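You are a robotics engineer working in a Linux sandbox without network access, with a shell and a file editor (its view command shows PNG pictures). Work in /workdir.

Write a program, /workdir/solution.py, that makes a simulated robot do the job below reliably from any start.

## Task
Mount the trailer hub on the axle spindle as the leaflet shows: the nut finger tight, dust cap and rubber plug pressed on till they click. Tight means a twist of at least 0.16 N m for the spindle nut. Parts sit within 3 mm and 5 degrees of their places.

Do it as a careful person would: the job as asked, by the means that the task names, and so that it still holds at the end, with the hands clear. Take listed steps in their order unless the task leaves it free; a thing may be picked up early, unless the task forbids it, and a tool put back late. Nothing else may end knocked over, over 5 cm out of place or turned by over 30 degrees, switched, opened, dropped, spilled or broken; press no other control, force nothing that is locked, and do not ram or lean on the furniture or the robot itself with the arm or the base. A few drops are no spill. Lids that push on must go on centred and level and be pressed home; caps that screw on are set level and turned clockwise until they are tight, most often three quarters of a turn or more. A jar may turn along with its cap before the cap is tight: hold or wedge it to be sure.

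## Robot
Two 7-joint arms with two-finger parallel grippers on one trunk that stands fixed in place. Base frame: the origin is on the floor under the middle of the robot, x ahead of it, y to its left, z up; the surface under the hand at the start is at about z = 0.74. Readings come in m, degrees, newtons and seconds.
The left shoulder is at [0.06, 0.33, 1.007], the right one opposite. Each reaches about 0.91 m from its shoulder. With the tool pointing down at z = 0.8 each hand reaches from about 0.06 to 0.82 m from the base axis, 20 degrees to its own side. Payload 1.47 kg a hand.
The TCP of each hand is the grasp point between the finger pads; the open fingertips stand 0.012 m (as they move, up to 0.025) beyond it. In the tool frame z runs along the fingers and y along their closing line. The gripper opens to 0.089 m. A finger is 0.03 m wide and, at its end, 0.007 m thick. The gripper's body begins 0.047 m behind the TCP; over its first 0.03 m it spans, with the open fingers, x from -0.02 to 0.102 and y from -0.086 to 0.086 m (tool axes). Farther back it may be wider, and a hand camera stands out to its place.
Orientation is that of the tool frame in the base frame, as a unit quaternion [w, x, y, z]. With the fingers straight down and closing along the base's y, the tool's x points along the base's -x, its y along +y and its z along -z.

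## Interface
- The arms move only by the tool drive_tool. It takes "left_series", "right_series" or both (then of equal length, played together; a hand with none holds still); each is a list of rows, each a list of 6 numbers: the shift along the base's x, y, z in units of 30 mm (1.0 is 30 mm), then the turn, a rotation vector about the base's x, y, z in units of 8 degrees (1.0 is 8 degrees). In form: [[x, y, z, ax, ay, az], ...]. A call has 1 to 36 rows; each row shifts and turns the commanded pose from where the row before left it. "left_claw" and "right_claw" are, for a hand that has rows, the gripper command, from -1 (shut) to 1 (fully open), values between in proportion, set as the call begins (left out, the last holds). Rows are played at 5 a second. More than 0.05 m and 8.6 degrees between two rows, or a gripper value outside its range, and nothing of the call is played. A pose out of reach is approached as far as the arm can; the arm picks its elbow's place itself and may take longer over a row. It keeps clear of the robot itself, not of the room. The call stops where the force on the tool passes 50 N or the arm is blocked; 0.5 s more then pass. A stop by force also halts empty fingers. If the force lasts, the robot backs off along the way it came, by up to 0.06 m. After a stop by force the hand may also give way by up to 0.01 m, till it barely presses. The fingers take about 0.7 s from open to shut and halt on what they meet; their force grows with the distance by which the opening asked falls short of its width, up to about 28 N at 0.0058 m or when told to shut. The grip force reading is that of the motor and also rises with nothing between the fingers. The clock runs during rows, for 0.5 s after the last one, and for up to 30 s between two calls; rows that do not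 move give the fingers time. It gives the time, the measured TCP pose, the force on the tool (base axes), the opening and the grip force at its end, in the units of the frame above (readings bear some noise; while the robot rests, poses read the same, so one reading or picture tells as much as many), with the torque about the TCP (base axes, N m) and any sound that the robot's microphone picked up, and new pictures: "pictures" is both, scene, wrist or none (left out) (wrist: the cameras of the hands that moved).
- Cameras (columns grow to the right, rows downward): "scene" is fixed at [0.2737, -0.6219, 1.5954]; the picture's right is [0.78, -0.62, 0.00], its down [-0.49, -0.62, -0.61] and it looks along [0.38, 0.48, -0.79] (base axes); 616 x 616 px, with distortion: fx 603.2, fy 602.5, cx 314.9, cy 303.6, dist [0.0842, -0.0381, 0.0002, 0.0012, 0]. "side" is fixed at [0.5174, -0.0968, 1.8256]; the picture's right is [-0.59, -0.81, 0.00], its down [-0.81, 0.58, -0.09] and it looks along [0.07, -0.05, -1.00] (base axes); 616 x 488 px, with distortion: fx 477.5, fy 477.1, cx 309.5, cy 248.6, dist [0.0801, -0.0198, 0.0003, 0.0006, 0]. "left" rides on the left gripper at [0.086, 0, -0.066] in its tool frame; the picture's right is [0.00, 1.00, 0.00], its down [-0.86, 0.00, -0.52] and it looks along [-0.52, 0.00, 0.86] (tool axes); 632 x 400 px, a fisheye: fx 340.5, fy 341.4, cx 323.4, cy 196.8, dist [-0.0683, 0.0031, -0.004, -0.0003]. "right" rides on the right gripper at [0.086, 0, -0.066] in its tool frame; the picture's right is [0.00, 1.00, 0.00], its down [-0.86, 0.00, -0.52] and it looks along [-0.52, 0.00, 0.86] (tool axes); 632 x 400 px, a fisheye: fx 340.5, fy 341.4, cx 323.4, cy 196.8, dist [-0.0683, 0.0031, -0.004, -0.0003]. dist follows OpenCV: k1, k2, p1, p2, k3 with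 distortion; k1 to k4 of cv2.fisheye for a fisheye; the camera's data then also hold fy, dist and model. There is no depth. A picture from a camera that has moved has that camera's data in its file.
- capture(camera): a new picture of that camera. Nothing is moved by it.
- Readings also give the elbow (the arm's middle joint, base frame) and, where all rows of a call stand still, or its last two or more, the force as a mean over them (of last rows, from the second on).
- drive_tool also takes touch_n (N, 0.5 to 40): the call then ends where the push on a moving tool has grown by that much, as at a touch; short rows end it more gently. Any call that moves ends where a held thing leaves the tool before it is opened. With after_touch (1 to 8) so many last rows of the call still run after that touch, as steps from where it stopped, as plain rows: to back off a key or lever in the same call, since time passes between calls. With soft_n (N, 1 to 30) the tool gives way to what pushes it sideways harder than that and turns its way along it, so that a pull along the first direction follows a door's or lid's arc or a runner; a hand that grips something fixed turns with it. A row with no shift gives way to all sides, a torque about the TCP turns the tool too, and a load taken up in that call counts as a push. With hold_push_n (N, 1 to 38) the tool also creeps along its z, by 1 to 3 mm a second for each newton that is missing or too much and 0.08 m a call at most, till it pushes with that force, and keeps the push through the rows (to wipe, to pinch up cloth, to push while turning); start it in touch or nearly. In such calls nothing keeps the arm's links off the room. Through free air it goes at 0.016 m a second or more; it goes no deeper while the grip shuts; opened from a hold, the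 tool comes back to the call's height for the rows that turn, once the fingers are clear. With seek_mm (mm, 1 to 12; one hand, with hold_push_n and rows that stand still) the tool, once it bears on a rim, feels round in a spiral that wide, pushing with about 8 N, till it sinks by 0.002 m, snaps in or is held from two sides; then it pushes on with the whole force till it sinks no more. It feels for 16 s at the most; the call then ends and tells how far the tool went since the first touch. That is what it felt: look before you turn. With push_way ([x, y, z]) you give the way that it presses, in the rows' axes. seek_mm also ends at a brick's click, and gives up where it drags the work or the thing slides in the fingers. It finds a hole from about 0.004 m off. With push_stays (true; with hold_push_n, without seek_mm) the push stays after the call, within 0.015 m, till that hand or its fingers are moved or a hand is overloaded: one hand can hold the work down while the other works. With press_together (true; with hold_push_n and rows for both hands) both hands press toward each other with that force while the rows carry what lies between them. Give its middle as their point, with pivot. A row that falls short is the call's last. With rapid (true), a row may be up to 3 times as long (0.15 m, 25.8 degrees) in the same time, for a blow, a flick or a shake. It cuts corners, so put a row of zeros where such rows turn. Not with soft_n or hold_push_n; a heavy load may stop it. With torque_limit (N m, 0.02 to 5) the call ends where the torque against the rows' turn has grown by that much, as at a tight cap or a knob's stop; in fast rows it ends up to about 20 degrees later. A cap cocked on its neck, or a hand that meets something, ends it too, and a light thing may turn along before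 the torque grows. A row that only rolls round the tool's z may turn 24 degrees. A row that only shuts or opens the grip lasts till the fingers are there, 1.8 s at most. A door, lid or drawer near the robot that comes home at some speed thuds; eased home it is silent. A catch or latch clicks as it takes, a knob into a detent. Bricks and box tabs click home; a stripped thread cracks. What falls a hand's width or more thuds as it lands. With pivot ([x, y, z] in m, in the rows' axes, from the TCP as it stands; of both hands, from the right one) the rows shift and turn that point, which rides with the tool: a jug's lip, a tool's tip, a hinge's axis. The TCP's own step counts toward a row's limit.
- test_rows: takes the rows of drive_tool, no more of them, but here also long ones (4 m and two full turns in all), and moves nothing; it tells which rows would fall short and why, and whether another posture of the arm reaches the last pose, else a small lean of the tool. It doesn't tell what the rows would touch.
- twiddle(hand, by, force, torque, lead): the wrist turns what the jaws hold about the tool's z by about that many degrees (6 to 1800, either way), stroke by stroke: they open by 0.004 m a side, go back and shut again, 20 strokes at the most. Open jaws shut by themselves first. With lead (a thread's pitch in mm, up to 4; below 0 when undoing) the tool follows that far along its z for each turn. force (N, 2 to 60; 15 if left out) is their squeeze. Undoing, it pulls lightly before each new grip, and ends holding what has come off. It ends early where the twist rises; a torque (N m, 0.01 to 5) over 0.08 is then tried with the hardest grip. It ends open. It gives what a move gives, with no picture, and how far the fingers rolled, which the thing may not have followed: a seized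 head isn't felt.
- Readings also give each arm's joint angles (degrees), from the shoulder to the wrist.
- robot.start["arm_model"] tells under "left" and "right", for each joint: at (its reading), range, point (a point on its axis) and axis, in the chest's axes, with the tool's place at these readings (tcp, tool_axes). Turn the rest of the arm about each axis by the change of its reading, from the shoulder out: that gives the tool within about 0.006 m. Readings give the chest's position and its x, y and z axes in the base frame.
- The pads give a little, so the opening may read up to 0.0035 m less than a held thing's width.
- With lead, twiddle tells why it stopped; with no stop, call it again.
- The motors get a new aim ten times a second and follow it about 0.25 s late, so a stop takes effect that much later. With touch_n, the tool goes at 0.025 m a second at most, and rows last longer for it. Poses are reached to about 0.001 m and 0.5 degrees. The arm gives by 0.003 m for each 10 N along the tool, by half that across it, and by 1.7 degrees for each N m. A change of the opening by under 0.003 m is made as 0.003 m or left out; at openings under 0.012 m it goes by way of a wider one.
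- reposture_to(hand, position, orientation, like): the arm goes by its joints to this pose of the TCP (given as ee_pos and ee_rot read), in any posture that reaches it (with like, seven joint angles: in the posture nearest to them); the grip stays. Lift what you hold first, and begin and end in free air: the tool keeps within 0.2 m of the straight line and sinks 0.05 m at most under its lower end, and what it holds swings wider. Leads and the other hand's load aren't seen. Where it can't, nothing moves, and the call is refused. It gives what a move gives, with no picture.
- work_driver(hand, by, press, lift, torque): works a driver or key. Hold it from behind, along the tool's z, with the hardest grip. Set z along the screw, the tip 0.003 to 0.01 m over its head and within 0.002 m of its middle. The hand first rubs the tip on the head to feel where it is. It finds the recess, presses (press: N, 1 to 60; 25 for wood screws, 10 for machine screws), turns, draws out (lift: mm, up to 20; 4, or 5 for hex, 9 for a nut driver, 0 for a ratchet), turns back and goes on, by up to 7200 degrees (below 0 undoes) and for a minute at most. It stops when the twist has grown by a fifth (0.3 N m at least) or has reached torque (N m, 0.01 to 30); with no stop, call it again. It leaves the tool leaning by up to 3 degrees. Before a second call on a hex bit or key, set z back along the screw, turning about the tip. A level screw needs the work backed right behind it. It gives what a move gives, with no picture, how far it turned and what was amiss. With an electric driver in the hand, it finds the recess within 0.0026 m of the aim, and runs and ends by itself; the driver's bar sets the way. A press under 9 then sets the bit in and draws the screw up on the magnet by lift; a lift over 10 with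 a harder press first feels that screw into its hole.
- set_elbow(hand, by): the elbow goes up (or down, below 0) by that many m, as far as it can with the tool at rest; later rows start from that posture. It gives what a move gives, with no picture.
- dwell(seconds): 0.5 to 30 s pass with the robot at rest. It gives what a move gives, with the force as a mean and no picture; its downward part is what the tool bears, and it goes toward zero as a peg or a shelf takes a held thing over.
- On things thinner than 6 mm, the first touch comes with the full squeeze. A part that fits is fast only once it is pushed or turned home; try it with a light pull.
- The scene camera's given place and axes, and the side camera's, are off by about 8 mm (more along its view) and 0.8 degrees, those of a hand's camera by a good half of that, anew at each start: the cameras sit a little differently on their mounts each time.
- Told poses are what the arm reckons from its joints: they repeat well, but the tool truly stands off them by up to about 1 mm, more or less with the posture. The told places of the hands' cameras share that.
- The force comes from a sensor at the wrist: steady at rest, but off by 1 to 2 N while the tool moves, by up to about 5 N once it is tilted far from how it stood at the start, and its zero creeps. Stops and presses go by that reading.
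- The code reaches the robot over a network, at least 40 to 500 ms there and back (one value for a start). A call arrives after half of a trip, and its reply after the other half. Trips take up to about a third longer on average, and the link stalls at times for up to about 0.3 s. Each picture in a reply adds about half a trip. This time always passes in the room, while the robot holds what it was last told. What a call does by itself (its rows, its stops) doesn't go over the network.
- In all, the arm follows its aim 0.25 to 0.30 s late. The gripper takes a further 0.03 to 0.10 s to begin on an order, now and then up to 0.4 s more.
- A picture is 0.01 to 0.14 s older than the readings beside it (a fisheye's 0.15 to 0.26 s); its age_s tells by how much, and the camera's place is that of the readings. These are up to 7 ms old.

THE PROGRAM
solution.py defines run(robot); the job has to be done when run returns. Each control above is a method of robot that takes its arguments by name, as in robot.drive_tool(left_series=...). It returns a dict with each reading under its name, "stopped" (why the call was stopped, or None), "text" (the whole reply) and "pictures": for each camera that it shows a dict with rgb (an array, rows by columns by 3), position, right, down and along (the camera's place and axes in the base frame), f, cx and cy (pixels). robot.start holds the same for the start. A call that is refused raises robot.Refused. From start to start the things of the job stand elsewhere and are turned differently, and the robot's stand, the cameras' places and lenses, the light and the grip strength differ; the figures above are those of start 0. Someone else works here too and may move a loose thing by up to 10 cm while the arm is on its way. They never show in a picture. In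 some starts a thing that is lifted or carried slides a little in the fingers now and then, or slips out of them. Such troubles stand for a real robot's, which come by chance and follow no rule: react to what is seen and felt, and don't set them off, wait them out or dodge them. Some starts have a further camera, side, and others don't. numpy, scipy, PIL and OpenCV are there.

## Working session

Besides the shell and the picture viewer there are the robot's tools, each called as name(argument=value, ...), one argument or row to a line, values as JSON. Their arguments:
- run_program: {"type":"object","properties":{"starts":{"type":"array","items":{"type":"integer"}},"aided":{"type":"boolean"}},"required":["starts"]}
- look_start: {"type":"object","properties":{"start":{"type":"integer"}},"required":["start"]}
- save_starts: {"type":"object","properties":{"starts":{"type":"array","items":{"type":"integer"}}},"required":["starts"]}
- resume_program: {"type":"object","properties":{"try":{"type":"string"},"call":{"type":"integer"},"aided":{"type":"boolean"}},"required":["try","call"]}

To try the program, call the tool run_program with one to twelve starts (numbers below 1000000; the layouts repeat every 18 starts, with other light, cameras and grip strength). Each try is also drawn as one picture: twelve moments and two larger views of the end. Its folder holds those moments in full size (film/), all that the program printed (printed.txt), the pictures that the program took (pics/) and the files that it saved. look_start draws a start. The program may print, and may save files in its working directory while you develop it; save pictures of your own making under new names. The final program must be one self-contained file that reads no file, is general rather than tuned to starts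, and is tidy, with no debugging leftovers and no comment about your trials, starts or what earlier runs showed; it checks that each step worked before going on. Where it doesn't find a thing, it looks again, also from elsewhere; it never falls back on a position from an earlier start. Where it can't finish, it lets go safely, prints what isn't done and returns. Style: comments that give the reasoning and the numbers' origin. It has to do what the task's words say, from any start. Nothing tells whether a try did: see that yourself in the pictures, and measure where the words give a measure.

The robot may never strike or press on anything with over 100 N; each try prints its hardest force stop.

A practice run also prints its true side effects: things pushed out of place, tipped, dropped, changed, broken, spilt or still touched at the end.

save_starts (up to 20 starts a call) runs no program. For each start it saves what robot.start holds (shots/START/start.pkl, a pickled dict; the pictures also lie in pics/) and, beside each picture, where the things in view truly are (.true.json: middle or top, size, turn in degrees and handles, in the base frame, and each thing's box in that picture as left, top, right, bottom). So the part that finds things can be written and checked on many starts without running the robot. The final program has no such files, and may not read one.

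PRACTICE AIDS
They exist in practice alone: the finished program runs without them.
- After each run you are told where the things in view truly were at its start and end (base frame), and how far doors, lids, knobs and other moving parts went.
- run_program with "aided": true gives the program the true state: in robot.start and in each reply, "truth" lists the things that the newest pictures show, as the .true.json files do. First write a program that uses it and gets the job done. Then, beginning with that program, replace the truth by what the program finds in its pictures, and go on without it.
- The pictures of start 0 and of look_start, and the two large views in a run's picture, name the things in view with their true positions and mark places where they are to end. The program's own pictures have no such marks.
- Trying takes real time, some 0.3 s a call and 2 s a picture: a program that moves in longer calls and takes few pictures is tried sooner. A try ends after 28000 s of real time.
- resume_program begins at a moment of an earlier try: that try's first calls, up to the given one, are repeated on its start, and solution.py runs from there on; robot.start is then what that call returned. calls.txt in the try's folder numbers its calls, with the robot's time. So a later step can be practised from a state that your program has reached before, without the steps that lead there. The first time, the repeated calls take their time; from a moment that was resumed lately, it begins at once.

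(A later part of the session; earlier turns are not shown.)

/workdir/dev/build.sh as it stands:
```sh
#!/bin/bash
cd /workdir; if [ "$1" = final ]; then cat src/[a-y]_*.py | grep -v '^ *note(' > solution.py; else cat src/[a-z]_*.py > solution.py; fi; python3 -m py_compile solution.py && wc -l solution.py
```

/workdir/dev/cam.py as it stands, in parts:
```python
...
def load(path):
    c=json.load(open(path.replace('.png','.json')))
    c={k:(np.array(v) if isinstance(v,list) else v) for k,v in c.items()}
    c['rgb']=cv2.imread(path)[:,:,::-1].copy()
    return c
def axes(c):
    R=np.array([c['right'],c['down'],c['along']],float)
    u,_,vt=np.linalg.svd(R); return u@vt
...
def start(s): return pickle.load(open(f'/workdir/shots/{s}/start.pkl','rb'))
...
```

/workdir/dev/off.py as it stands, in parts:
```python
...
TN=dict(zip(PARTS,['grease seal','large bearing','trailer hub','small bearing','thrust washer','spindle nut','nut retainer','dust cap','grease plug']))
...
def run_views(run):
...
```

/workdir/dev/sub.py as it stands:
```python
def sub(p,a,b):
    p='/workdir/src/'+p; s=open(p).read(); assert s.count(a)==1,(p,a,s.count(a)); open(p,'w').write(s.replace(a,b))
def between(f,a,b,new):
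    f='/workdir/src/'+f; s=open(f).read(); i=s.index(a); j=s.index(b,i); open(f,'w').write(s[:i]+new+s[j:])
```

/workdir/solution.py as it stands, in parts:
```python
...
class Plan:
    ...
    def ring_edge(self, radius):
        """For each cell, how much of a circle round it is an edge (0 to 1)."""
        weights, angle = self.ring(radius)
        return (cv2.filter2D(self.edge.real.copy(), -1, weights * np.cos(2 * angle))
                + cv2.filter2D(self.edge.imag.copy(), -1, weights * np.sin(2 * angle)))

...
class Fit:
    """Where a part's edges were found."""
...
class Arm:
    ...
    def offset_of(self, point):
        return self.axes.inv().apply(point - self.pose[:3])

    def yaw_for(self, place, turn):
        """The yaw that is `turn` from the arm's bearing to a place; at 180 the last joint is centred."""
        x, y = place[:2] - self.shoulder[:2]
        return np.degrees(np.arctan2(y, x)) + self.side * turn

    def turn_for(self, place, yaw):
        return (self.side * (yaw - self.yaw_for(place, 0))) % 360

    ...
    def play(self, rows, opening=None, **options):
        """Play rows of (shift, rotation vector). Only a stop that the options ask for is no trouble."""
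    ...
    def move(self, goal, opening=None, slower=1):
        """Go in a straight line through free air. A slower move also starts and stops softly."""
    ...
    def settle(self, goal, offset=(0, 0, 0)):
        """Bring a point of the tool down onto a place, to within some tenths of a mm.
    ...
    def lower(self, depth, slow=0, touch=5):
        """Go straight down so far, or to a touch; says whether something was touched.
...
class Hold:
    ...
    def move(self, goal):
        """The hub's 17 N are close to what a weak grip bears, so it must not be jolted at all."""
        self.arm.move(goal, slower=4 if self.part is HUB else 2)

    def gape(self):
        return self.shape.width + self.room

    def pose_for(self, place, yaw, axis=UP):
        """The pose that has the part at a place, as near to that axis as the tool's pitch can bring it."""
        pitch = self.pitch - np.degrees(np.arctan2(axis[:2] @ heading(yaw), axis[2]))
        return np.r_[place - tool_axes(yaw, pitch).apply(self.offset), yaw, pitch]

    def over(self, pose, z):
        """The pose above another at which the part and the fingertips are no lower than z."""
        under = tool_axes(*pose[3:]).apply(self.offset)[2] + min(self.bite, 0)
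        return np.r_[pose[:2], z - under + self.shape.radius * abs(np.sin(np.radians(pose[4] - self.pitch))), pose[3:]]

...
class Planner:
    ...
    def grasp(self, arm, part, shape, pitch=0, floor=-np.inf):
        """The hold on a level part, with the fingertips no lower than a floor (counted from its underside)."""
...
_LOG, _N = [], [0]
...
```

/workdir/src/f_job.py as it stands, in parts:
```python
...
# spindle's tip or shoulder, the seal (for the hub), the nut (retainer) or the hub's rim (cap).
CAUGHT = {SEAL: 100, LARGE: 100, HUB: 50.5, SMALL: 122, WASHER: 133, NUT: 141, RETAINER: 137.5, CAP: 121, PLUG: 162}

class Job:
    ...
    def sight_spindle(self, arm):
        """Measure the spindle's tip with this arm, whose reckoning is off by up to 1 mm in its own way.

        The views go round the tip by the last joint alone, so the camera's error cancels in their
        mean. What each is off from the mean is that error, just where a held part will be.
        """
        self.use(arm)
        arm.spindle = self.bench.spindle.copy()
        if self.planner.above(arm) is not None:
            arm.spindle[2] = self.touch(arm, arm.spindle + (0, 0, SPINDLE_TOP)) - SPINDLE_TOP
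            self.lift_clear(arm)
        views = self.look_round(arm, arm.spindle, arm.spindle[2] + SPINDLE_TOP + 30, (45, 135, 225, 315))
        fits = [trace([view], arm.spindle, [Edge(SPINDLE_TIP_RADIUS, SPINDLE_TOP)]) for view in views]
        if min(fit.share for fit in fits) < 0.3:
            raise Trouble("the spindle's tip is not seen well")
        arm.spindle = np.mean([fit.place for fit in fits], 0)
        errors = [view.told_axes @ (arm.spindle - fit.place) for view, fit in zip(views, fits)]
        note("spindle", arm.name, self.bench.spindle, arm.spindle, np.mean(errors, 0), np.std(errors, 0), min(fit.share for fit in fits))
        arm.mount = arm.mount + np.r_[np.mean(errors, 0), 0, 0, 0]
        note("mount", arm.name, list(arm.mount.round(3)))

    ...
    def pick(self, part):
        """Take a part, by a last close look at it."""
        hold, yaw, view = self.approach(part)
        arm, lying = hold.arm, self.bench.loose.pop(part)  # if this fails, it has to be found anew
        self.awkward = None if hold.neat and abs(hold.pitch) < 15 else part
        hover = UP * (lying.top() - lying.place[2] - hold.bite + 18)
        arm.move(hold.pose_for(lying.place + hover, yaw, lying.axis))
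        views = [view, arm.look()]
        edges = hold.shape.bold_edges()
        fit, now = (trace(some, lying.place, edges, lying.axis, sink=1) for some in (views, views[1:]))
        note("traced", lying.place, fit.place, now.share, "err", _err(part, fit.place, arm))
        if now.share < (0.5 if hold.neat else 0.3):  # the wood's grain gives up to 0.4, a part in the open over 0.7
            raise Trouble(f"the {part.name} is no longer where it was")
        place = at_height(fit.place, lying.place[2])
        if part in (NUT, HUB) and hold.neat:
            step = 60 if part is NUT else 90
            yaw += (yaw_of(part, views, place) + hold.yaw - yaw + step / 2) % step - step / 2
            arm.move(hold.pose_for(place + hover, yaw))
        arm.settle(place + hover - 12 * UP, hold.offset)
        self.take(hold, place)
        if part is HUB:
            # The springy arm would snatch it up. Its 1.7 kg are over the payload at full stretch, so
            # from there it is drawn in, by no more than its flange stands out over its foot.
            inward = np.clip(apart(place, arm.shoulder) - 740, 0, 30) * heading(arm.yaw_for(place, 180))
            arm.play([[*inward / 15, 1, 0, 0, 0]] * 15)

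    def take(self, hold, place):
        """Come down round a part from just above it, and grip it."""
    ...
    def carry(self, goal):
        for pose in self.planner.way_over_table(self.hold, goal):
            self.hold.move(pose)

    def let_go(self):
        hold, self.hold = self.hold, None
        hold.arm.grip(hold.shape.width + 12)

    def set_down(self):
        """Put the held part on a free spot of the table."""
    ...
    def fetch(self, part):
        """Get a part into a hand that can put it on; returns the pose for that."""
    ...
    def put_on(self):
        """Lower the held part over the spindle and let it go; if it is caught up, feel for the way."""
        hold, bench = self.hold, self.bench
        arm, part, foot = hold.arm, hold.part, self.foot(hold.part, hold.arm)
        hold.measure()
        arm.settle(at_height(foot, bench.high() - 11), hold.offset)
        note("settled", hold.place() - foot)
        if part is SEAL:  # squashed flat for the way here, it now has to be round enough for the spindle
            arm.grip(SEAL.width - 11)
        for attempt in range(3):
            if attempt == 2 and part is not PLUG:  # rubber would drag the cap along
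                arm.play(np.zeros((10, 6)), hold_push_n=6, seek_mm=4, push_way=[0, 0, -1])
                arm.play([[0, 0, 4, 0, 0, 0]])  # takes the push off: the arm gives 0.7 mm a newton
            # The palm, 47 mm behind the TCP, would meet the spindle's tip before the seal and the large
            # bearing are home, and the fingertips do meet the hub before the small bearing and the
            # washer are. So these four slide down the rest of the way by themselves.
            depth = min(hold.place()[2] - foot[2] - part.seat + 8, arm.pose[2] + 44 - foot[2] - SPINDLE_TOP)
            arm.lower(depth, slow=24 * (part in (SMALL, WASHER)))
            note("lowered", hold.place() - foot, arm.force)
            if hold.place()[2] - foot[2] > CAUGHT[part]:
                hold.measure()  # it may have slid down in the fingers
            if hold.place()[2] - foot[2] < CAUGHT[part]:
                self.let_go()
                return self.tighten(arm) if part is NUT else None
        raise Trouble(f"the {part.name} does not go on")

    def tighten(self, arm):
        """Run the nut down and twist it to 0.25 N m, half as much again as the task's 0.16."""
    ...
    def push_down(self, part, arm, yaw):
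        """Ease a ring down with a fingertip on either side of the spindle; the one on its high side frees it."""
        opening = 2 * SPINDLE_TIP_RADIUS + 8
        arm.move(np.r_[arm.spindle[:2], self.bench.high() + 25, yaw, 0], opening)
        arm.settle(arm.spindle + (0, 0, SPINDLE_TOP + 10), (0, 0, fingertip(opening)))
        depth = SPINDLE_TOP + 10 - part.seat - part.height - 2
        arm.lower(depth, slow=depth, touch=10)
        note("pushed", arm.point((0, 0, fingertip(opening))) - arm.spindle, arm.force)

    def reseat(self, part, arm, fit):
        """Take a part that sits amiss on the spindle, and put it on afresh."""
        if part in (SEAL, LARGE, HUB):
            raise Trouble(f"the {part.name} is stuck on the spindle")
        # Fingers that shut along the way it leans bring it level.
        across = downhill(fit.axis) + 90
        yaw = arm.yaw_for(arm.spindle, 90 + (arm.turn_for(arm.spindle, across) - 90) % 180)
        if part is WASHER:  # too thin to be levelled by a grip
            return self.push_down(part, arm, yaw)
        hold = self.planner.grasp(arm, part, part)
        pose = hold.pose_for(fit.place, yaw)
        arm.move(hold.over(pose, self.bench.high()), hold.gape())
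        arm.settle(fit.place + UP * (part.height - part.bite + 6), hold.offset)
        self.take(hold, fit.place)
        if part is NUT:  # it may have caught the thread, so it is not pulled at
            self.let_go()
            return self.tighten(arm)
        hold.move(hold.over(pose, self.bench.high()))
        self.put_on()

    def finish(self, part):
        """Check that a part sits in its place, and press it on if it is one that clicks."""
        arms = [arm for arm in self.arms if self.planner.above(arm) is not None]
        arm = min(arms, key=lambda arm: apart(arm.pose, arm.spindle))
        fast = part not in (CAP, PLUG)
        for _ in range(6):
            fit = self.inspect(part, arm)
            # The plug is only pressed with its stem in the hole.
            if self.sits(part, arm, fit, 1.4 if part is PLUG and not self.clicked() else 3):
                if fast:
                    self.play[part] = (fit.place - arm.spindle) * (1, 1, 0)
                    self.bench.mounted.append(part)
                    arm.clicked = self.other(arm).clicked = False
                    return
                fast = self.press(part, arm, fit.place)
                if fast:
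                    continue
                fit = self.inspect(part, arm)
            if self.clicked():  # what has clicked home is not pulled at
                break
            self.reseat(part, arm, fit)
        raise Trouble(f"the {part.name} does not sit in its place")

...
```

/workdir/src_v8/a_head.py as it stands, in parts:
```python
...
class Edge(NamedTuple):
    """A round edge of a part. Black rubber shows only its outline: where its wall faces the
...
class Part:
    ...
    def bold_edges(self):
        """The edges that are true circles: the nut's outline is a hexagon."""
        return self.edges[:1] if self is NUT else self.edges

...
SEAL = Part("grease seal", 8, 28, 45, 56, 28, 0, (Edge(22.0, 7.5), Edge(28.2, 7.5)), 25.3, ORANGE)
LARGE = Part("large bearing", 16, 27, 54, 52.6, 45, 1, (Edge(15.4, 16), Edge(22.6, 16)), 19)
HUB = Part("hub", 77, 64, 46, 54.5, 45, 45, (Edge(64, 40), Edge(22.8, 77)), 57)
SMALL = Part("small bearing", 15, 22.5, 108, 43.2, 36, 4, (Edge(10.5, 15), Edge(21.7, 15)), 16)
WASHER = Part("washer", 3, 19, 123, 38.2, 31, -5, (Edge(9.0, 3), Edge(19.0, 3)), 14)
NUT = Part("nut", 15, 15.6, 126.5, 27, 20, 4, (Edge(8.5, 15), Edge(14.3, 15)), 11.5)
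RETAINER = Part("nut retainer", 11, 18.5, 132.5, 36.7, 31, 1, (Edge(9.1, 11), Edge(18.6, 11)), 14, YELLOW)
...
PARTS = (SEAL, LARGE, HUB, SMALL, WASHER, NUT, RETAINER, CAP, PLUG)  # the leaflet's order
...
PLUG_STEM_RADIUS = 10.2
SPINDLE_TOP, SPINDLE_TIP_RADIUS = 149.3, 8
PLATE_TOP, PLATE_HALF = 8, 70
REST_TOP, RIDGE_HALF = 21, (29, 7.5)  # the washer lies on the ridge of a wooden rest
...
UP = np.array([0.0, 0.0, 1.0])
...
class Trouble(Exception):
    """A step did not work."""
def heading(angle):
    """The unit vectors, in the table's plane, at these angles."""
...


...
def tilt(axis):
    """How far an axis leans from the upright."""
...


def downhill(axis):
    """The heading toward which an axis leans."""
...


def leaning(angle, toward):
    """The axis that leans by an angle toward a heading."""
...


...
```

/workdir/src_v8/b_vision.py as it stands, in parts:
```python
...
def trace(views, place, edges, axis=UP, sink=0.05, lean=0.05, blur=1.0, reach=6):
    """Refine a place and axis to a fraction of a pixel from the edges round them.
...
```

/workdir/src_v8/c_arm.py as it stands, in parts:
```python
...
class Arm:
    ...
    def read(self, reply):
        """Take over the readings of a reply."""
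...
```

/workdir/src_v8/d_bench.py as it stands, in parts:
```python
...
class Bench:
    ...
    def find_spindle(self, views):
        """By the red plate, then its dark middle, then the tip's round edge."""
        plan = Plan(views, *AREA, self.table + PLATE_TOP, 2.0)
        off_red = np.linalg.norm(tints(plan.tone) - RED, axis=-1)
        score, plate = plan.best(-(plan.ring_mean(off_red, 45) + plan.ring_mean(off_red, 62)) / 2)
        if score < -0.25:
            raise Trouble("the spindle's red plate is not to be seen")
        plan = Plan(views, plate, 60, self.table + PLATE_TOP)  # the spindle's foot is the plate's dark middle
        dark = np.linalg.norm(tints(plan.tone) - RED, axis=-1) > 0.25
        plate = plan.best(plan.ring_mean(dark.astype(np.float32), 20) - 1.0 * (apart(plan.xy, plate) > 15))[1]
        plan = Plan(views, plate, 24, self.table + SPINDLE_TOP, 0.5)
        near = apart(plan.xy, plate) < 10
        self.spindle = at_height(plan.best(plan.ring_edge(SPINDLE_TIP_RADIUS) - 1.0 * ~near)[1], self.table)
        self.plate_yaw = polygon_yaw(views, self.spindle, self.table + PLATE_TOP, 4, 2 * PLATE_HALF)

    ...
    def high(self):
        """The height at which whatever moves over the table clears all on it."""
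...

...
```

```bash
cd /workdir; cat > dev/replay.py <<'E'

# ---- dev: rebuild the program's state from a recorded try, then go on live
import glob, json
class _Replay:
    def __init__(s, robot, run, upto):
        d = "/workdir/runs/" + run
        s.r, s.Refused, s.n, s.upto = robot, robot.Refused, 0, upto
        s.rec = pickle.load(open(d + "/calls.pkl", "rb"))
        s.start = {**pickle.load(open("/workdir/shots/%s/start.pkl" % run.split("start")[1], "rb")), "truth": []}
        fs = sorted((f for f in glob.glob(d + "/pics/*.png") if "/000_" not in f), key=lambda f: int(f.split("/")[-1].split("_")[0]))
        s.pics = dict(zip([c[0] for c in s.rec if c[1] == "capture"], fs))
    def __getattr__(s, name):
        def call(**kw):
            if s.n >= s.upto: return getattr(s.r, name)(**kw)
            n, was, who, args, reply = s.rec[s.n]; s.n += 1
            assert was == name, (n, was, name, who)
            if name == "capture":
                c = {k: (np.array(v) if isinstance(v, list) else v) for k, v in json.load(open(s.pics[n].replace(".png", ".json"))).items()}
                c["rgb"] = cv2.imread(s.pics[n])[:, :, ::-1].copy()
                reply = {**reply, "pictures": {kw["camera"]: c}}
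            return reply
        return call
_live = run
def run(robot): _live(_Replay(robot, *REPLAY))
E
cat > /tmp/t4.py <<'E'
def note(*a): pass
exec(open('/workdir/dev/off.py').read())
# tilt in the fingers from one view
for run in sys.argv[1:]:
    log=open(f'/workdir/runs/{run}/log.txt').read()
    calls,W,get=run_views(run); C={c[0]:c for c in calls}
    for n,name,err,t in re.findall(r'(\d+) held (washer|nut retainer) .*? err \[(.*?)\] t(\d+)',log):
        n=int(n); part=[p for p in PARTS if p.name==name][0]; v=get(n)
        tr=[x for x in C[n][4]['truth'] if x['name']==TN[part]][0]; c=1000*np.array(tr['centre'])
        A=np.array([[0,1,0],[-0.857,0,-0.515],[-0.515,0,0.857]]); R=v.told_axes.T@A
        toward=downhill(R[:,0]); out=[]
        for a in (-20,-10,0,10,20):
            ax=leaning(a,toward); f=trace([v],c-part.height/2*ax,part.bold_edges(),ax,lean=4,blur=0.5,reach=2.5)
            out.append((round(float(f.share),2),round(float(np.degrees(np.arcsin(f.axis[:2]@heading(toward)))))))
        print(run[-3:],n,name,'t',t,'best',max(out),out)
E
OMP_NUM_THREADS=1 python3 /tmp/t4.py 049_start233 049_start229 049_start234 049_start222 047_start222 045_start213 046_start219 049_start230 049_start231 2>&1 | grep best
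```

```text
233 176 washer t 1 best (0.71, 0) [(0.34, -21), (0.53, -8), (0.71, 0), (0.71, 0), (0.39, 14)]
233 182 washer t 17 best (0.64, 5) [(0.38, -19), (0.52, -3), (0.64, 5), (0.6, 15), (0.59, 17)]
233 185 washer t 23 best (0.59, 19) [(0.32, -20), (0.49, -11), (0.56, 1), (0.59, 19), (0.57, 22)]
233 371 nut retainer t 0 best (0.66, 1) [(0.48, -14), (0.42, -8), (0.66, 1), (0.65, 1), (0.44, 22)]
233 377 nut retainer t 8 best (0.73, 9) [(0.42, -20), (0.45, -5), (0.55, 3), (0.71, 8), (0.73, 9)]
233 477 nut retainer t 19 best (0.81, 1) [(0.33, -20), (0.44, -6), (0.81, 1), (0.36, 9), (0.39, 22)]
233 483 nut retainer t 27 best (0.38, 21) [(0.32, -19), (0.36, -10), (0.35, 1), (0.32, 12), (0.38, 21)]
229 194 washer t 0 best (0.71, 0) [(0.32, -20), (0.43, -8), (0.71, 0), (0.7, 0), (0.33, 16)]
229 200 washer t 15 best (0.58, 14) [(0.3, -19), (0.46, -2), (0.51, 2), (0.58, 14), (0.57, 16)]
229 203 washer t 17 best (0.53, 18) [(0.31, -19), (0.38, -8), (0.43, 5), (0.53, 14), (0.53, 18)]
229 265 nut retainer t 0 best (0.69, 0) [(0.41, -19), (0.54, -14), (0.69, 0), (0.42, 11), (0.45, 23)]
229 271 nut retainer t 0 best (0.65, 1) [(0.33, -19), (0.42, -6), (0.65, 1), (0.5, 12), (0.4, 22)]
229 273 nut retainer t 1 best (0.66, -1) [(0.31, -20), (0.46, -5), (0.66, -1), (0.53, 12), (0.5, 16)]
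234 214 washer t 0 best (0.72, 0) [(0.39, -23), (0.43, -7), (0.72, 0), (0.72, 0), (0.42, 21)]
234 220 washer t 18 best (0.57, 18) [(0.32, -17), (0.32, -10), (0.53, 8), (0.54, 16), (0.57, 18)]
234 222 washer t 18 best (0.57, 18) [(0.26, -18), (0.32, -7), (0.54, 8), (0.56, 16), (0.57, 18)]
234 351 nut retainer t 0 best (0.76, 0) [(0.38, -19), (0.47, -7), (0.76, 0), (0.76, 0), (0.44, 22)]
222 194 washer t 1 best (0.62, 3) [(0.38, -18), (0.55, -5), (0.62, 0), (0.62, 3), (0.53, 11)]
222 200 washer t 18 best (0.62, 3) [(0.41, -16), (0.6, -3), (0.62, 3), (0.58, 16), (0.6, 20)]
222 202 washer t 18 best (0.62, 19) [(0.28, -19), (0.59, -3), (0.61, 4), (0.56, 13), (0.62, 19)]
222 264 nut retainer t 0 best (0.72, 1) [(0.41, -20), (0.49, -6), (0.72, 1), (0.71, 2), (0.48, 23)]
222 194 washer t 1 best (0.66, 2) [(0.44, -21), (0.51, -10), (0.65, 1), (0.66, 2), (0.62, 6)]
222 200 washer t 18 best (0.62, 20) [(0.41, -17), (0.62, -6), (0.62, 4), (0.62, 17), (0.62, 20)]
222 203 washer t 18 best (0.65, 3) [(0.32, -17), (0.55, -4), (0.65, 3), (0.53, 14), (0.53, 20)]
213 275 washer t 1 best (0.72, 0) [(0.35, -19), (0.47, -6), (0.7, 0), (0.72, 0), (0.52, 10)]
213 281 washer t 20 best (0.68, 20) [(0.31, -19), (0.29, -11), (0.46, 5), (0.59, 16), (0.68, 20)]
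213 283 washer t 20 best (0.68, 20) [(0.29, -18), (0.29, -12), (0.42, 2), (0.6, 16), (0.68, 20)]
213 341 nut retainer t 0 best (0.74, 0) [(0.33, -21), (0.51, -14), (0.74, 0), (0.39, 11), (0.53, 21)]
219 291 washer t 0 best (0.69, 0) [(0.35, -20), (0.53, -7), (0.69, 0), (0.69, 0), (0.36, 18)]
219 353 nut retainer t 0 best (0.7, 1) [(0.41, -21), (0.51, -8), (0.7, 1), (0.7, 1), (0.43, 17)]
219 359 nut retainer t 0 best (0.73, 2) [(0.41, -21), (0.5, -5), (0.72, 1), (0.73, 2), (0.48, 16)]
219 361 nut retainer t 1 best (0.69, 2) [(0.33, -22), (0.42, -8), (0.66, 1), (0.69, 2), (0.56, 15)]
230 201 washer t 0 best (0.71, -1) [(0.37, -16), (0.42, -8), (0.71, -1), (0.7, 0), (0.38, 20)]
230 260 nut retainer t 1 best (0.73, 0) [(0.39, -15), (0.52, -7), (0.73, 0), (0.73, 0), (0.45, 23)]
231 194 washer t 1 best (0.72, -1) [(0.37, -22), (0.47, -7), (0.72, -1), (0.68, 0), (0.39, 18)]
231 253 nut retainer t 0 best (0.73, 0) [(0.39, -19), (0.48, -5), (0.73, 0), (0.44, 6), (0.39, 23)]
```

```bash
cd /workdir; cat > dev/bias.py <<'E'
import re,glob,numpy as np,pickle,collections,sys
from scipy.spatial.transform import Rotation
np.set_printoptions(precision=2,suppress=True,linewidth=200)
R=collections.defaultdict(list)
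for d in sorted(glob.glob(sys.argv[1])):
    try: L=open(d+'/log.txt').read().split('\n'); c=pickle.load(open(d+'/calls.pkl','rb'))
    except: continue
    C={x[0]:x for x in c}
    T={t['name']:t['centre'] for x in c if x[1]=='capture' for t in x[4].get('truth',[])}
    if not T or T['small bearing'][2]<0.85: continue
    t=np.r_[1000*np.mean([T[k] for k in ('large bearing','small bearing','grease seal')],0)[:2],740]; S={}; first=False; cur=None
    for l in L:
        m=re.match(r'\d+ spindle (\w+) \[(.*?)\] \[(.*?)\] ',l)
        if m: S[m.group(1)]=np.array(m.group(3).split(),float)
        m=re.match(r'\d+ choose (.*?) (left|right) ',l)
        if m: arm=m.group(2); first=True
        m=re.match(r'(\d+) held (.*?) [\d.]+ [\d.]+ \[(.*?)\] ([\d.]+) err \[(.*?)\] t(\d+)',l)
        if m and first and arm in S:
            first=False; r=C[int(m.group(1))-1][4]; A=Rotation.from_quat(np.roll(r[arm+'_ee_rot'],-1))
            o=np.array(m.group(3).split(),float)
            if abs(o[2])<1: cur=[*o[:2],*(np.array(m.group(5).split(),float)-A.inv().apply(S[arm]-t)),0,0,0]; R[m.group(2)].append(cur); n=0
        m=re.match(r'(\d+) lowered \[(.*?)\]',l)
        if m and cur is not None:
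            n+=1
            if n==1: cur[5:7]=A.inv().apply(np.array(m.group(2).split(),float))[:2]
            else: cur[7]=1
        if 'inspect' in l: cur=None
for p,a in R.items():
    a=np.array(a); print('%-14s'%p,len(a),'off',a[:,:2].mean(0),'rel err',a[:,2:5].mean(0),'sd',a[:,2:5].std(0),'drift',a[:,5:7].mean(0),a[:,5:7].std(0))
    if a[:,7].any(): print('      caught: true off-centre',[tuple((r[5:7]-r[2:4]).round(1).tolist()) for r in a[a[:,7]>0]])
E
python3 dev/bias.py 'runs/04[5679]_*'
```

```text
hub            26 off [0.03 0.17] rel err [-0.06 -0.06 -0.3 ] sd [1.11 0.5  0.96] drift [ 0.83 -0.01] [2.67 0.51]
      caught: true off-centre [(1.1, -0.1), (-2.0, -1.9), (-1.1, 1.6), (-2.4, 1.0), (0.5, -0.4)]
small bearing  32 off [-0.27  0.32] rel err [-0.32  0.16  0.17] sd [0.72 0.36 0.82] drift [-0.47  0.13] [3.48 0.39]
washer         31 off [-0.43  0.26] rel err [-0.35  0.09  0.31] sd [0.61 0.38 0.68] drift [ 1.88 -0.03] [6.12 0.58]
      caught: true off-centre [(0.7, 0.5), (0.7, -0.4), (25.4, -0.2), (26.2, 0.7), (1.5, -0.8), (2.6, -0.9), (0.0, -0.5)]
nut            30 off [-0.33  0.09] rel err [-0.41 -0.06  0.18] sd [0.65 0.33 0.61] drift [-0.04 -0.04] [0.73 0.47]
      caught: true off-centre [(0.2, 0.8), (1.8, -0.9), (1.8, 0.6), (0.3, -1.0), (1.1, 0.2), (0.4, -0.7), (0.4, 0.3), (3.4, 0.2)]
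nut retainer   31 off [-0.49  0.29] rel err [-0.43 -0.02  0.14] sd [0.63 0.35 0.66] drift [-0.88  0.15] [5.73 0.45]
      caught: true off-centre [(0.9, 0.2), (2.1, 0.4), (2.2, 1.0)]
dust cap       30 off [-0.32  0.26] rel err [-0.22 -0.06  0.02] sd [0.6  0.37 0.55] drift [0.85 0.05] [3.76 0.41]
rubber plug    29 off [0.07 0.17] rel err [0.14 0.07 0.19] sd [0.57 0.38 0.53] drift [ 2.91 -0.21] [8.13 0.55]
large bearing  26 off [-0.12  0.17] rel err [-0.31 -0.08 -0.02] sd [0.51 0.36 0.6 ] drift [ 0.1  -0.09] [0.43 0.51]
```

```bash
cd /workdir; cat > /tmp/b2.py <<'E'
import re,glob,numpy as np,pickle,collections,sys
from scipy.spatial.transform import Rotation
np.set_printoptions(precision=2,suppress=True,linewidth=200)
R=[]
for d in sorted(glob.glob('runs/04[5679]_*')):
    try: L=open(d+'/log.txt').read().split('\n'); c=pickle.load(open(d+'/calls.pkl','rb'))
    except: continue
    C={x[0]:x for x in c}
    T={t['name']:t['centre'] for x in c if x[1]=='capture' for t in x[4].get('truth',[])}
    if not T or T['small bearing'][2]<0.85: continue
    t=np.r_[1000*np.mean([T[k] for k in ('large bearing','small bearing','grease seal')],0)[:2],740]; S={}; K={}; first=False
    for l in L:
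        m=re.match(r'\d+ spindle (\w+) \[(.*?)\] \[(.*?)\] \[(.*?)\]',l)
        if m: S[m.group(1)]=np.array(m.group(3).split(),float); tb=float(m.group(2).split()[2]); K[m.group(1)]=np.array(m.group(4).split(),float)
        m=re.match(r'\d+ choose (.*?) (left|right) ',l)
        if m: arm=m.group(2); first=True
        m=re.match(r'(\d+) traced \[(.*?)\] \[(.*?)\]',l)
        if m: dz=float(m.group(3).split()[2])-float(m.group(2).split()[2])
        m=re.match(r'(\d+) held (.*?) [\d.]+ [\d.]+ \[(.*?)\] ([\d.]+) err \[(.*?)\] t(\d+)',l)
        if m and first and arm in S and m.group(2) in ('small bearing','washer','nut','nut retainer','dust cap'):
            first=False; r=C[int(m.group(1))-1][4]; A=Rotation.from_quat(np.roll(r[arm+'_ee_rot'],-1))
            o=np.array(m.group(3).split(),float)
            if abs(o[2])<1: R.append([*(np.array(m.group(5).split(),float)-A.inv().apply(S[arm]-t))[[0,2]],o[0],S[arm][2]-tb,S[arm][2]-740,K[arm][1],dz])
R=np.array(R); print(len(R)); print('relx relz offx spindle-table spindle-740 corr_down traced_dz'); print(R.mean(0),R.std(0)); print(np.corrcoef(R.T))
for cols in ([2],[3],[5],[6],[2,3],[2,3,5],[2,3,5,6],[3,5],[3,6]):
    X=np.c_[np.ones(len(R)),R[:,cols]]; b=np.linalg.lstsq(X,R[:,0],rcond=None)[0]; print(cols,b,(R[:,0]-X@b).std().round(2))
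E
python3 /tmp/b2.py
```

```text
154
relx relz offx spindle-table spindle-740 corr_down traced_dz
[-0.35  0.16 -0.37  0.16 -0.15  0.23  0.29] [0.65 0.68 0.71 0.56 0.49 0.37 0.62]
[[ 1.   -0.71  0.49 -0.71 -0.52 -0.31 -0.25]
 [-0.71  1.   -0.29  0.79  0.62  0.47  0.14]
 [ 0.49 -0.29  1.   -0.23 -0.14  0.1  -0.59]
 [-0.71  0.79 -0.23  1.    0.82  0.6   0.17]
 [-0.52  0.62 -0.14  0.82  1.    0.42  0.06]
 [-0.31  0.47  0.1   0.6   0.42  1.   -0.19]
 [-0.25  0.14 -0.59  0.17  0.06 -0.19  1.  ]]
[2] [-0.18  0.45] 0.57
[3] [-0.22 -0.82] 0.46
[5] [-0.22 -0.55] 0.62
[6] [-0.27 -0.26] 0.63
[2, 3] [-0.12  0.31 -0.72] 0.4
[2, 3, 5] [-0.14  0.3  -0.77  0.1 ] 0.4
[2, 3, 5, 6] [-0.16  0.35 -0.79  0.15  0.11] 0.4
[3, 5] [-0.27 -0.94  0.31] 0.45
[3, 6] [-0.18 -0.79 -0.14] 0.45
```

```bash
cd /workdir; cat > /tmp/e.py <<'E'
import sys; sys.path.insert(0,'dev')
from sub import *
sub('f_job.py','''        fits = [trace([view], arm.spindle, [Edge(SPINDLE_TIP_RADIUS, SPINDLE_TOP)]) for view in views]
''','''        fits = [trace([view], arm.spindle, [SPINDLE_TIP]) for view in views]
''')
sub('a_head.py','''SPINDLE_TOP, SPINDLE_TIP_RADIUS = 149.3, 8
''','''SPINDLE_TOP, SPINDLE_TIP = 149.3, Edge(8, 149)  # as it is felt, and as it is seen
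''')
sub('d_bench.py','plan.ring_edge(SPINDLE_TIP_RADIUS)','plan.ring_edge(SPINDLE_TIP.radius)')
sub('f_job.py','2 * SPINDLE_TIP_RADIUS + 8','2 * SPINDLE_TIP.radius + 8')
sub('f_job.py','''        self.take(hold, place)
        if part is HUB:
''','''        self.take(hold, place)
        if arm.spindle is not None:
            # The camera looks at a held part at 45 degrees, so an error in its height is one sideways too.
            # The table's height as this arm felt it on the spindle is better than the cameras' estimate.
            hold.offset = arm.offset_of(hold.place() + (arm.spindle[2] - self.bench.table) * UP)
        if part is HUB:
''')
sub('f_job.py','RETAINER: 137.5,','RETAINER: 135.5,')
sub('f_job.py','''            arm.lower(depth, slow=24 * (part in (SMALL, WASHER)))
''','''            arm.lower(depth, slow=24 * (part in (SMALL, WASHER, RETAINER)))  # a knock would tilt the flat ones
''')
between('f_job.py','    def reseat(self, part, arm, fit):','    def finish(self, part):','''    def reseat(self, part, arm, fit):
        """Put right a part that sits amiss on the spindle."""
        if part in (SEAL, LARGE, HUB):
            raise Trouble(f"the {part.name} is stuck on the spindle")
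        # The fingers stand on the high and low side of the washer, and grip any other part where it is level.
        facing = arm.turn_for(arm.spindle, downhill(fit.axis) + 90 * (part is WASHER))
        yaw = arm.yaw_for(arm.spindle, 90 + (facing - 90) % 180)
        if part is WASHER:
            return self.push_down(part, arm, yaw)
        hold = self.planner.grasp(arm, part, part)
        place = fit.place + (part.bite + part.height) / 2 * (fit.axis - UP)  # upright, it would be there
        pose = hold.pose_for(place, yaw)
        arm.move(hold.over(pose, self.bench.high()), hold.gape())
        arm.settle(place + UP * (part.height - part.bite + 6), hold.offset)
        self.take(hold, place)
        if part is NUT:  # it may have caught the thread, so it is not pulled at
            self.let_go()
            return self.tighten(arm)
        hold.move(hold.over(pose, self.bench.high()))
        if tilt(fit.axis) > 5:  # it keeps its lean in the fingers, till it stands on the table
            hold.neat = False
            self.set_down()
            self.carry(self.fetch(part))
        self.put_on()

''')
E
python3 /tmp/e.py; grep -n "def finish" -B3 src/f_job.py | head; cat > dev/exp_catch.py <<'E'
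REPLAY = ("049_start233", 370)
_foot, _put, _fin = Job.foot, Job.put_on, Job.finish
ERRS = [(1.6, 0), (-1.6, 0), (2.2, 0), (1.2, 1.2), (2.8, 0), (-2.4, 0)]
class _Done(BaseException): pass
def put_on(s):
    if s.hold.part is RETAINER and getattr(s, "inject", True) and ERRS:
        e = s.hold.arm.axes.apply((*ERRS.pop(0), 0)) * (1, 1, 0); note("INJECT", e); s.inject = False
        s.foot = lambda part, arm: _foot(s, part, arm) + e
    try: return _put(s)
    finally: s.__dict__.pop("foot", None)
def finish(s, part):
    _fin(s, part)
    while part is RETAINER and ERRS:
        s.bench.mounted.pop(); s.inject = True; arm = s.arms[0]; note("AGAIN")
        s.reseat(part, arm, Fit(arm.spindle + s.play[part] + part.seat * UP, UP, 1)); _fin(s, part)
Job.put_on, Job.finish = put_on, finish
E
dev/build.sh; cat dev/replay.py dev/exp_catch.py >> solution.py
```

```text
464-            self.carry(self.fetch(part))
465-        self.put_on()
466-
467:    def finish(self, part):
1812 solution.py
```

resume_program(
  try="049_start233",
  call=370,
  aided=true,
)

```text
start 233: the program crashed; ended at 913 s after 0 calls; force stops 0; side effects: hb retainer is still touched; picture: runs/051_start233/film.png
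truly, at the start (base frame, m): grease seal middle [0.474, -0.237, 0.744], turned 61.0 degrees; large bearing middle [0.588, 0.096, 0.748], turned -29.0 degrees; trailer hub middle [0.504, -0.055, 0.778], turned 24.0 degrees; small bearing middle [0.443, -0.507, 0.747], turned -94.0 degrees; thrust washer middle [0.609, -0.322, 0.762], turned -82.0 degrees; nut retainer middle [0.57, -0.455, 0.745], turned 131.0 degrees; spindle nut middle [0.48, 0.084, 0.747], turned -105.0 degrees; dust cap middle [0.513, -0.657, 0.76], turned -83.0 degrees; grease plug middle [0.645, -0.061, 0.746], turned -164.0 degrees; washer rest middle [0.609, -0.322, 0.75], turned -82.0 degrees
truly, at the end (base frame, m): grease seal middle [0.61, -0.18, 0.789], turned 49.0 degrees; large bearing middle [0.61, -0.18, 0.802], turned -47.0 degrees; trailer hub middle [0.609, -0.18, 0.824], turned -3.0 degrees; small bearing middle [0.61, -0.18, 0.855], turned -56.0 degrees; thrust washer middle [0.611, -0.181, 0.864], turned -85.0 degrees; nut retainer middle [0.61, -0.181, 0.91], turned 154.0 degrees; spindle nut middle [0.61, -0.18, 0.874], turned 177.0 degrees; dust cap middle [0.513, -0.657, 0.76], turned -83.0 degrees; grease plug middle [0.645, -0.061, 0.746], turned -164.0 degrees; leaflet middle [0.803, -0.126, 0.873], turned -90.0 degrees; washer rest middle [0.609, -0.322, 0.75], turned -82.0 degrees
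eros((2, 6))], opening)
    ~~~~~~~~~^^^^^^^^^^^^^^^^^^^^^^^^^^^^^^^^^^^^^^^^^^^^^^^^^^^^^^^^^^^^^^^^^^^^^^^^^^^^^^
  File "solution.py", line 586, in play
    stop = self.call("drive_tool", **arguments, **options)
  File "solution.py", line 573, in call
    reply = getattr(self.robot, control)(**arguments)
  File "solution.py", line 1786, in call
    r = getattr(s.r, name)(**kw); _N[0] += 1
  File "solution.py", line 1828, in call
    assert was == name, (n, was, name, who)
           ^^^^^^^^^^^
AssertionError: (95, 'capture', 'drive_tool', ['look', 'measure', 'put_on', 'mount', 'persist'])

Traceback (most recent call last):
  File "solution.py", line 1836, in run
    def run(robot): _live(_Replay(robot, *REPLAY))
                    ~~~~~^^^^^^^^^^^^^^^^^^^^^^^^^
  File "solution.py", line 1809, in run
    if "truth" in spy.start: _LOG.append("END " + _tell(spy.capture(camera="scene")))
                                                        ~~~~~~~~~~~^^^^^^^^^^^^^^^^
  File "solution.py", line 1786, in call
    r = getattr(s.r, name)(**kw); _N[0] += 1
  File "solution.py", line 1828, in call
    assert was == name, (n, was, name, who)
           ^^^^^^^^^^^
AssertionError: (96, 'drive_tool', 'capture', ['call', 'play', 'settle', 'put_on', 'mount'])
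```

```bash
cd /workdir; cat > dev/mkexp.sh <<'E'
#!/bin/bash
cd /workdir; dev/build.sh; sed -i 's/149.3, Edge(8, 149)/149.3, Edge(8, 149.3)/; s/^            hold.offset = arm.offset_of(hold.place() + (arm.spindle\[2\] - self.bench.table) \* UP)/& if _N[0] > REPLAY[1] else hold.offset/' solution.py; cat dev/replay.py "$@" >> solution.py; python3 -m py_compile solution.py
E
chmod +x dev/mkexp.sh; dev/mkexp.sh dev/exp_catch.py; grep -c "REPLAY\[1\]" solution.py
cat > /tmp/dry.py <<'E'
import runpy,os; os.chdir('/tmp')
class R:
    class Refused(Exception): pass
    def __getattr__(s,n):
        def f(**k): print('LIVE',n); os._exit(0)
        return f
runpy.run_path('/workdir/solution.py')['run'](R())
E
time python3 -u /tmp/dry.py 2>&1 | tail -5
```

```text
1812 solution.py
1
LIVE capture
real	0m54.701s
user	0m55.380s
sys	0m1.547s
```

resume_program(
  try="049_start233",
  call=370,
  aided=true,
)

```text
start 233: the program ran to its end; ended at 3419 s after 958 calls; force stops 0; side effects: none; picture: runs/052_start233/film.png
truly, at the start (base frame, m): grease seal middle [0.474, -0.237, 0.744], turned 61.0 degrees; large bearing middle [0.588, 0.096, 0.748], turned -29.0 degrees; trailer hub middle [0.504, -0.055, 0.778], turned 24.0 degrees; small bearing middle [0.443, -0.507, 0.747], turned -94.0 degrees; thrust washer middle [0.609, -0.322, 0.762], turned -82.0 degrees; nut retainer middle [0.57, -0.455, 0.745], turned 131.0 degrees; spindle nut middle [0.48, 0.084, 0.747], turned -105.0 degrees; dust cap middle [0.513, -0.657, 0.76], turned -83.0 degrees; grease plug middle [0.645, -0.061, 0.746], turned -164.0 degrees; washer rest middle [0.609, -0.322, 0.75], turned -82.0 degrees
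truly, at the end (base frame, m): trailer hub middle [0.609, -0.18, 0.824], turned -3.0 degrees; small bearing middle [0.61, -0.18, 0.855], turned -56.0 degrees; thrust washer middle [0.61, -0.18, 0.864], turned -85.0 degrees; nut retainer middle [0.61, -0.18, 0.878], turned 5.0 degrees; spindle nut middle [0.61, -0.18, 0.874], turned 177.0 degrees; dust cap middle [0.609, -0.18, 0.877], turned -36.0 degrees; grease plug middle [0.609, -0.18, 0.901], turned 176.0 degrees; washer rest middle [0.609, -0.322, 0.75], turned -82.0 degrees
All parts are mounted.
1328 calls; ['208 TROUBLE a part slipped out of the right hand', '307 TROUBLE a part slipped out of the right hand', '432 TROUBLE the nut retainer does not go on', '452 TROUBLE a part slipped out of the right hand', '545 TROUBLE the nut retainer is not seen on the spindle', '861 TROUBLE the dust cap is not seen on the spindle']
```

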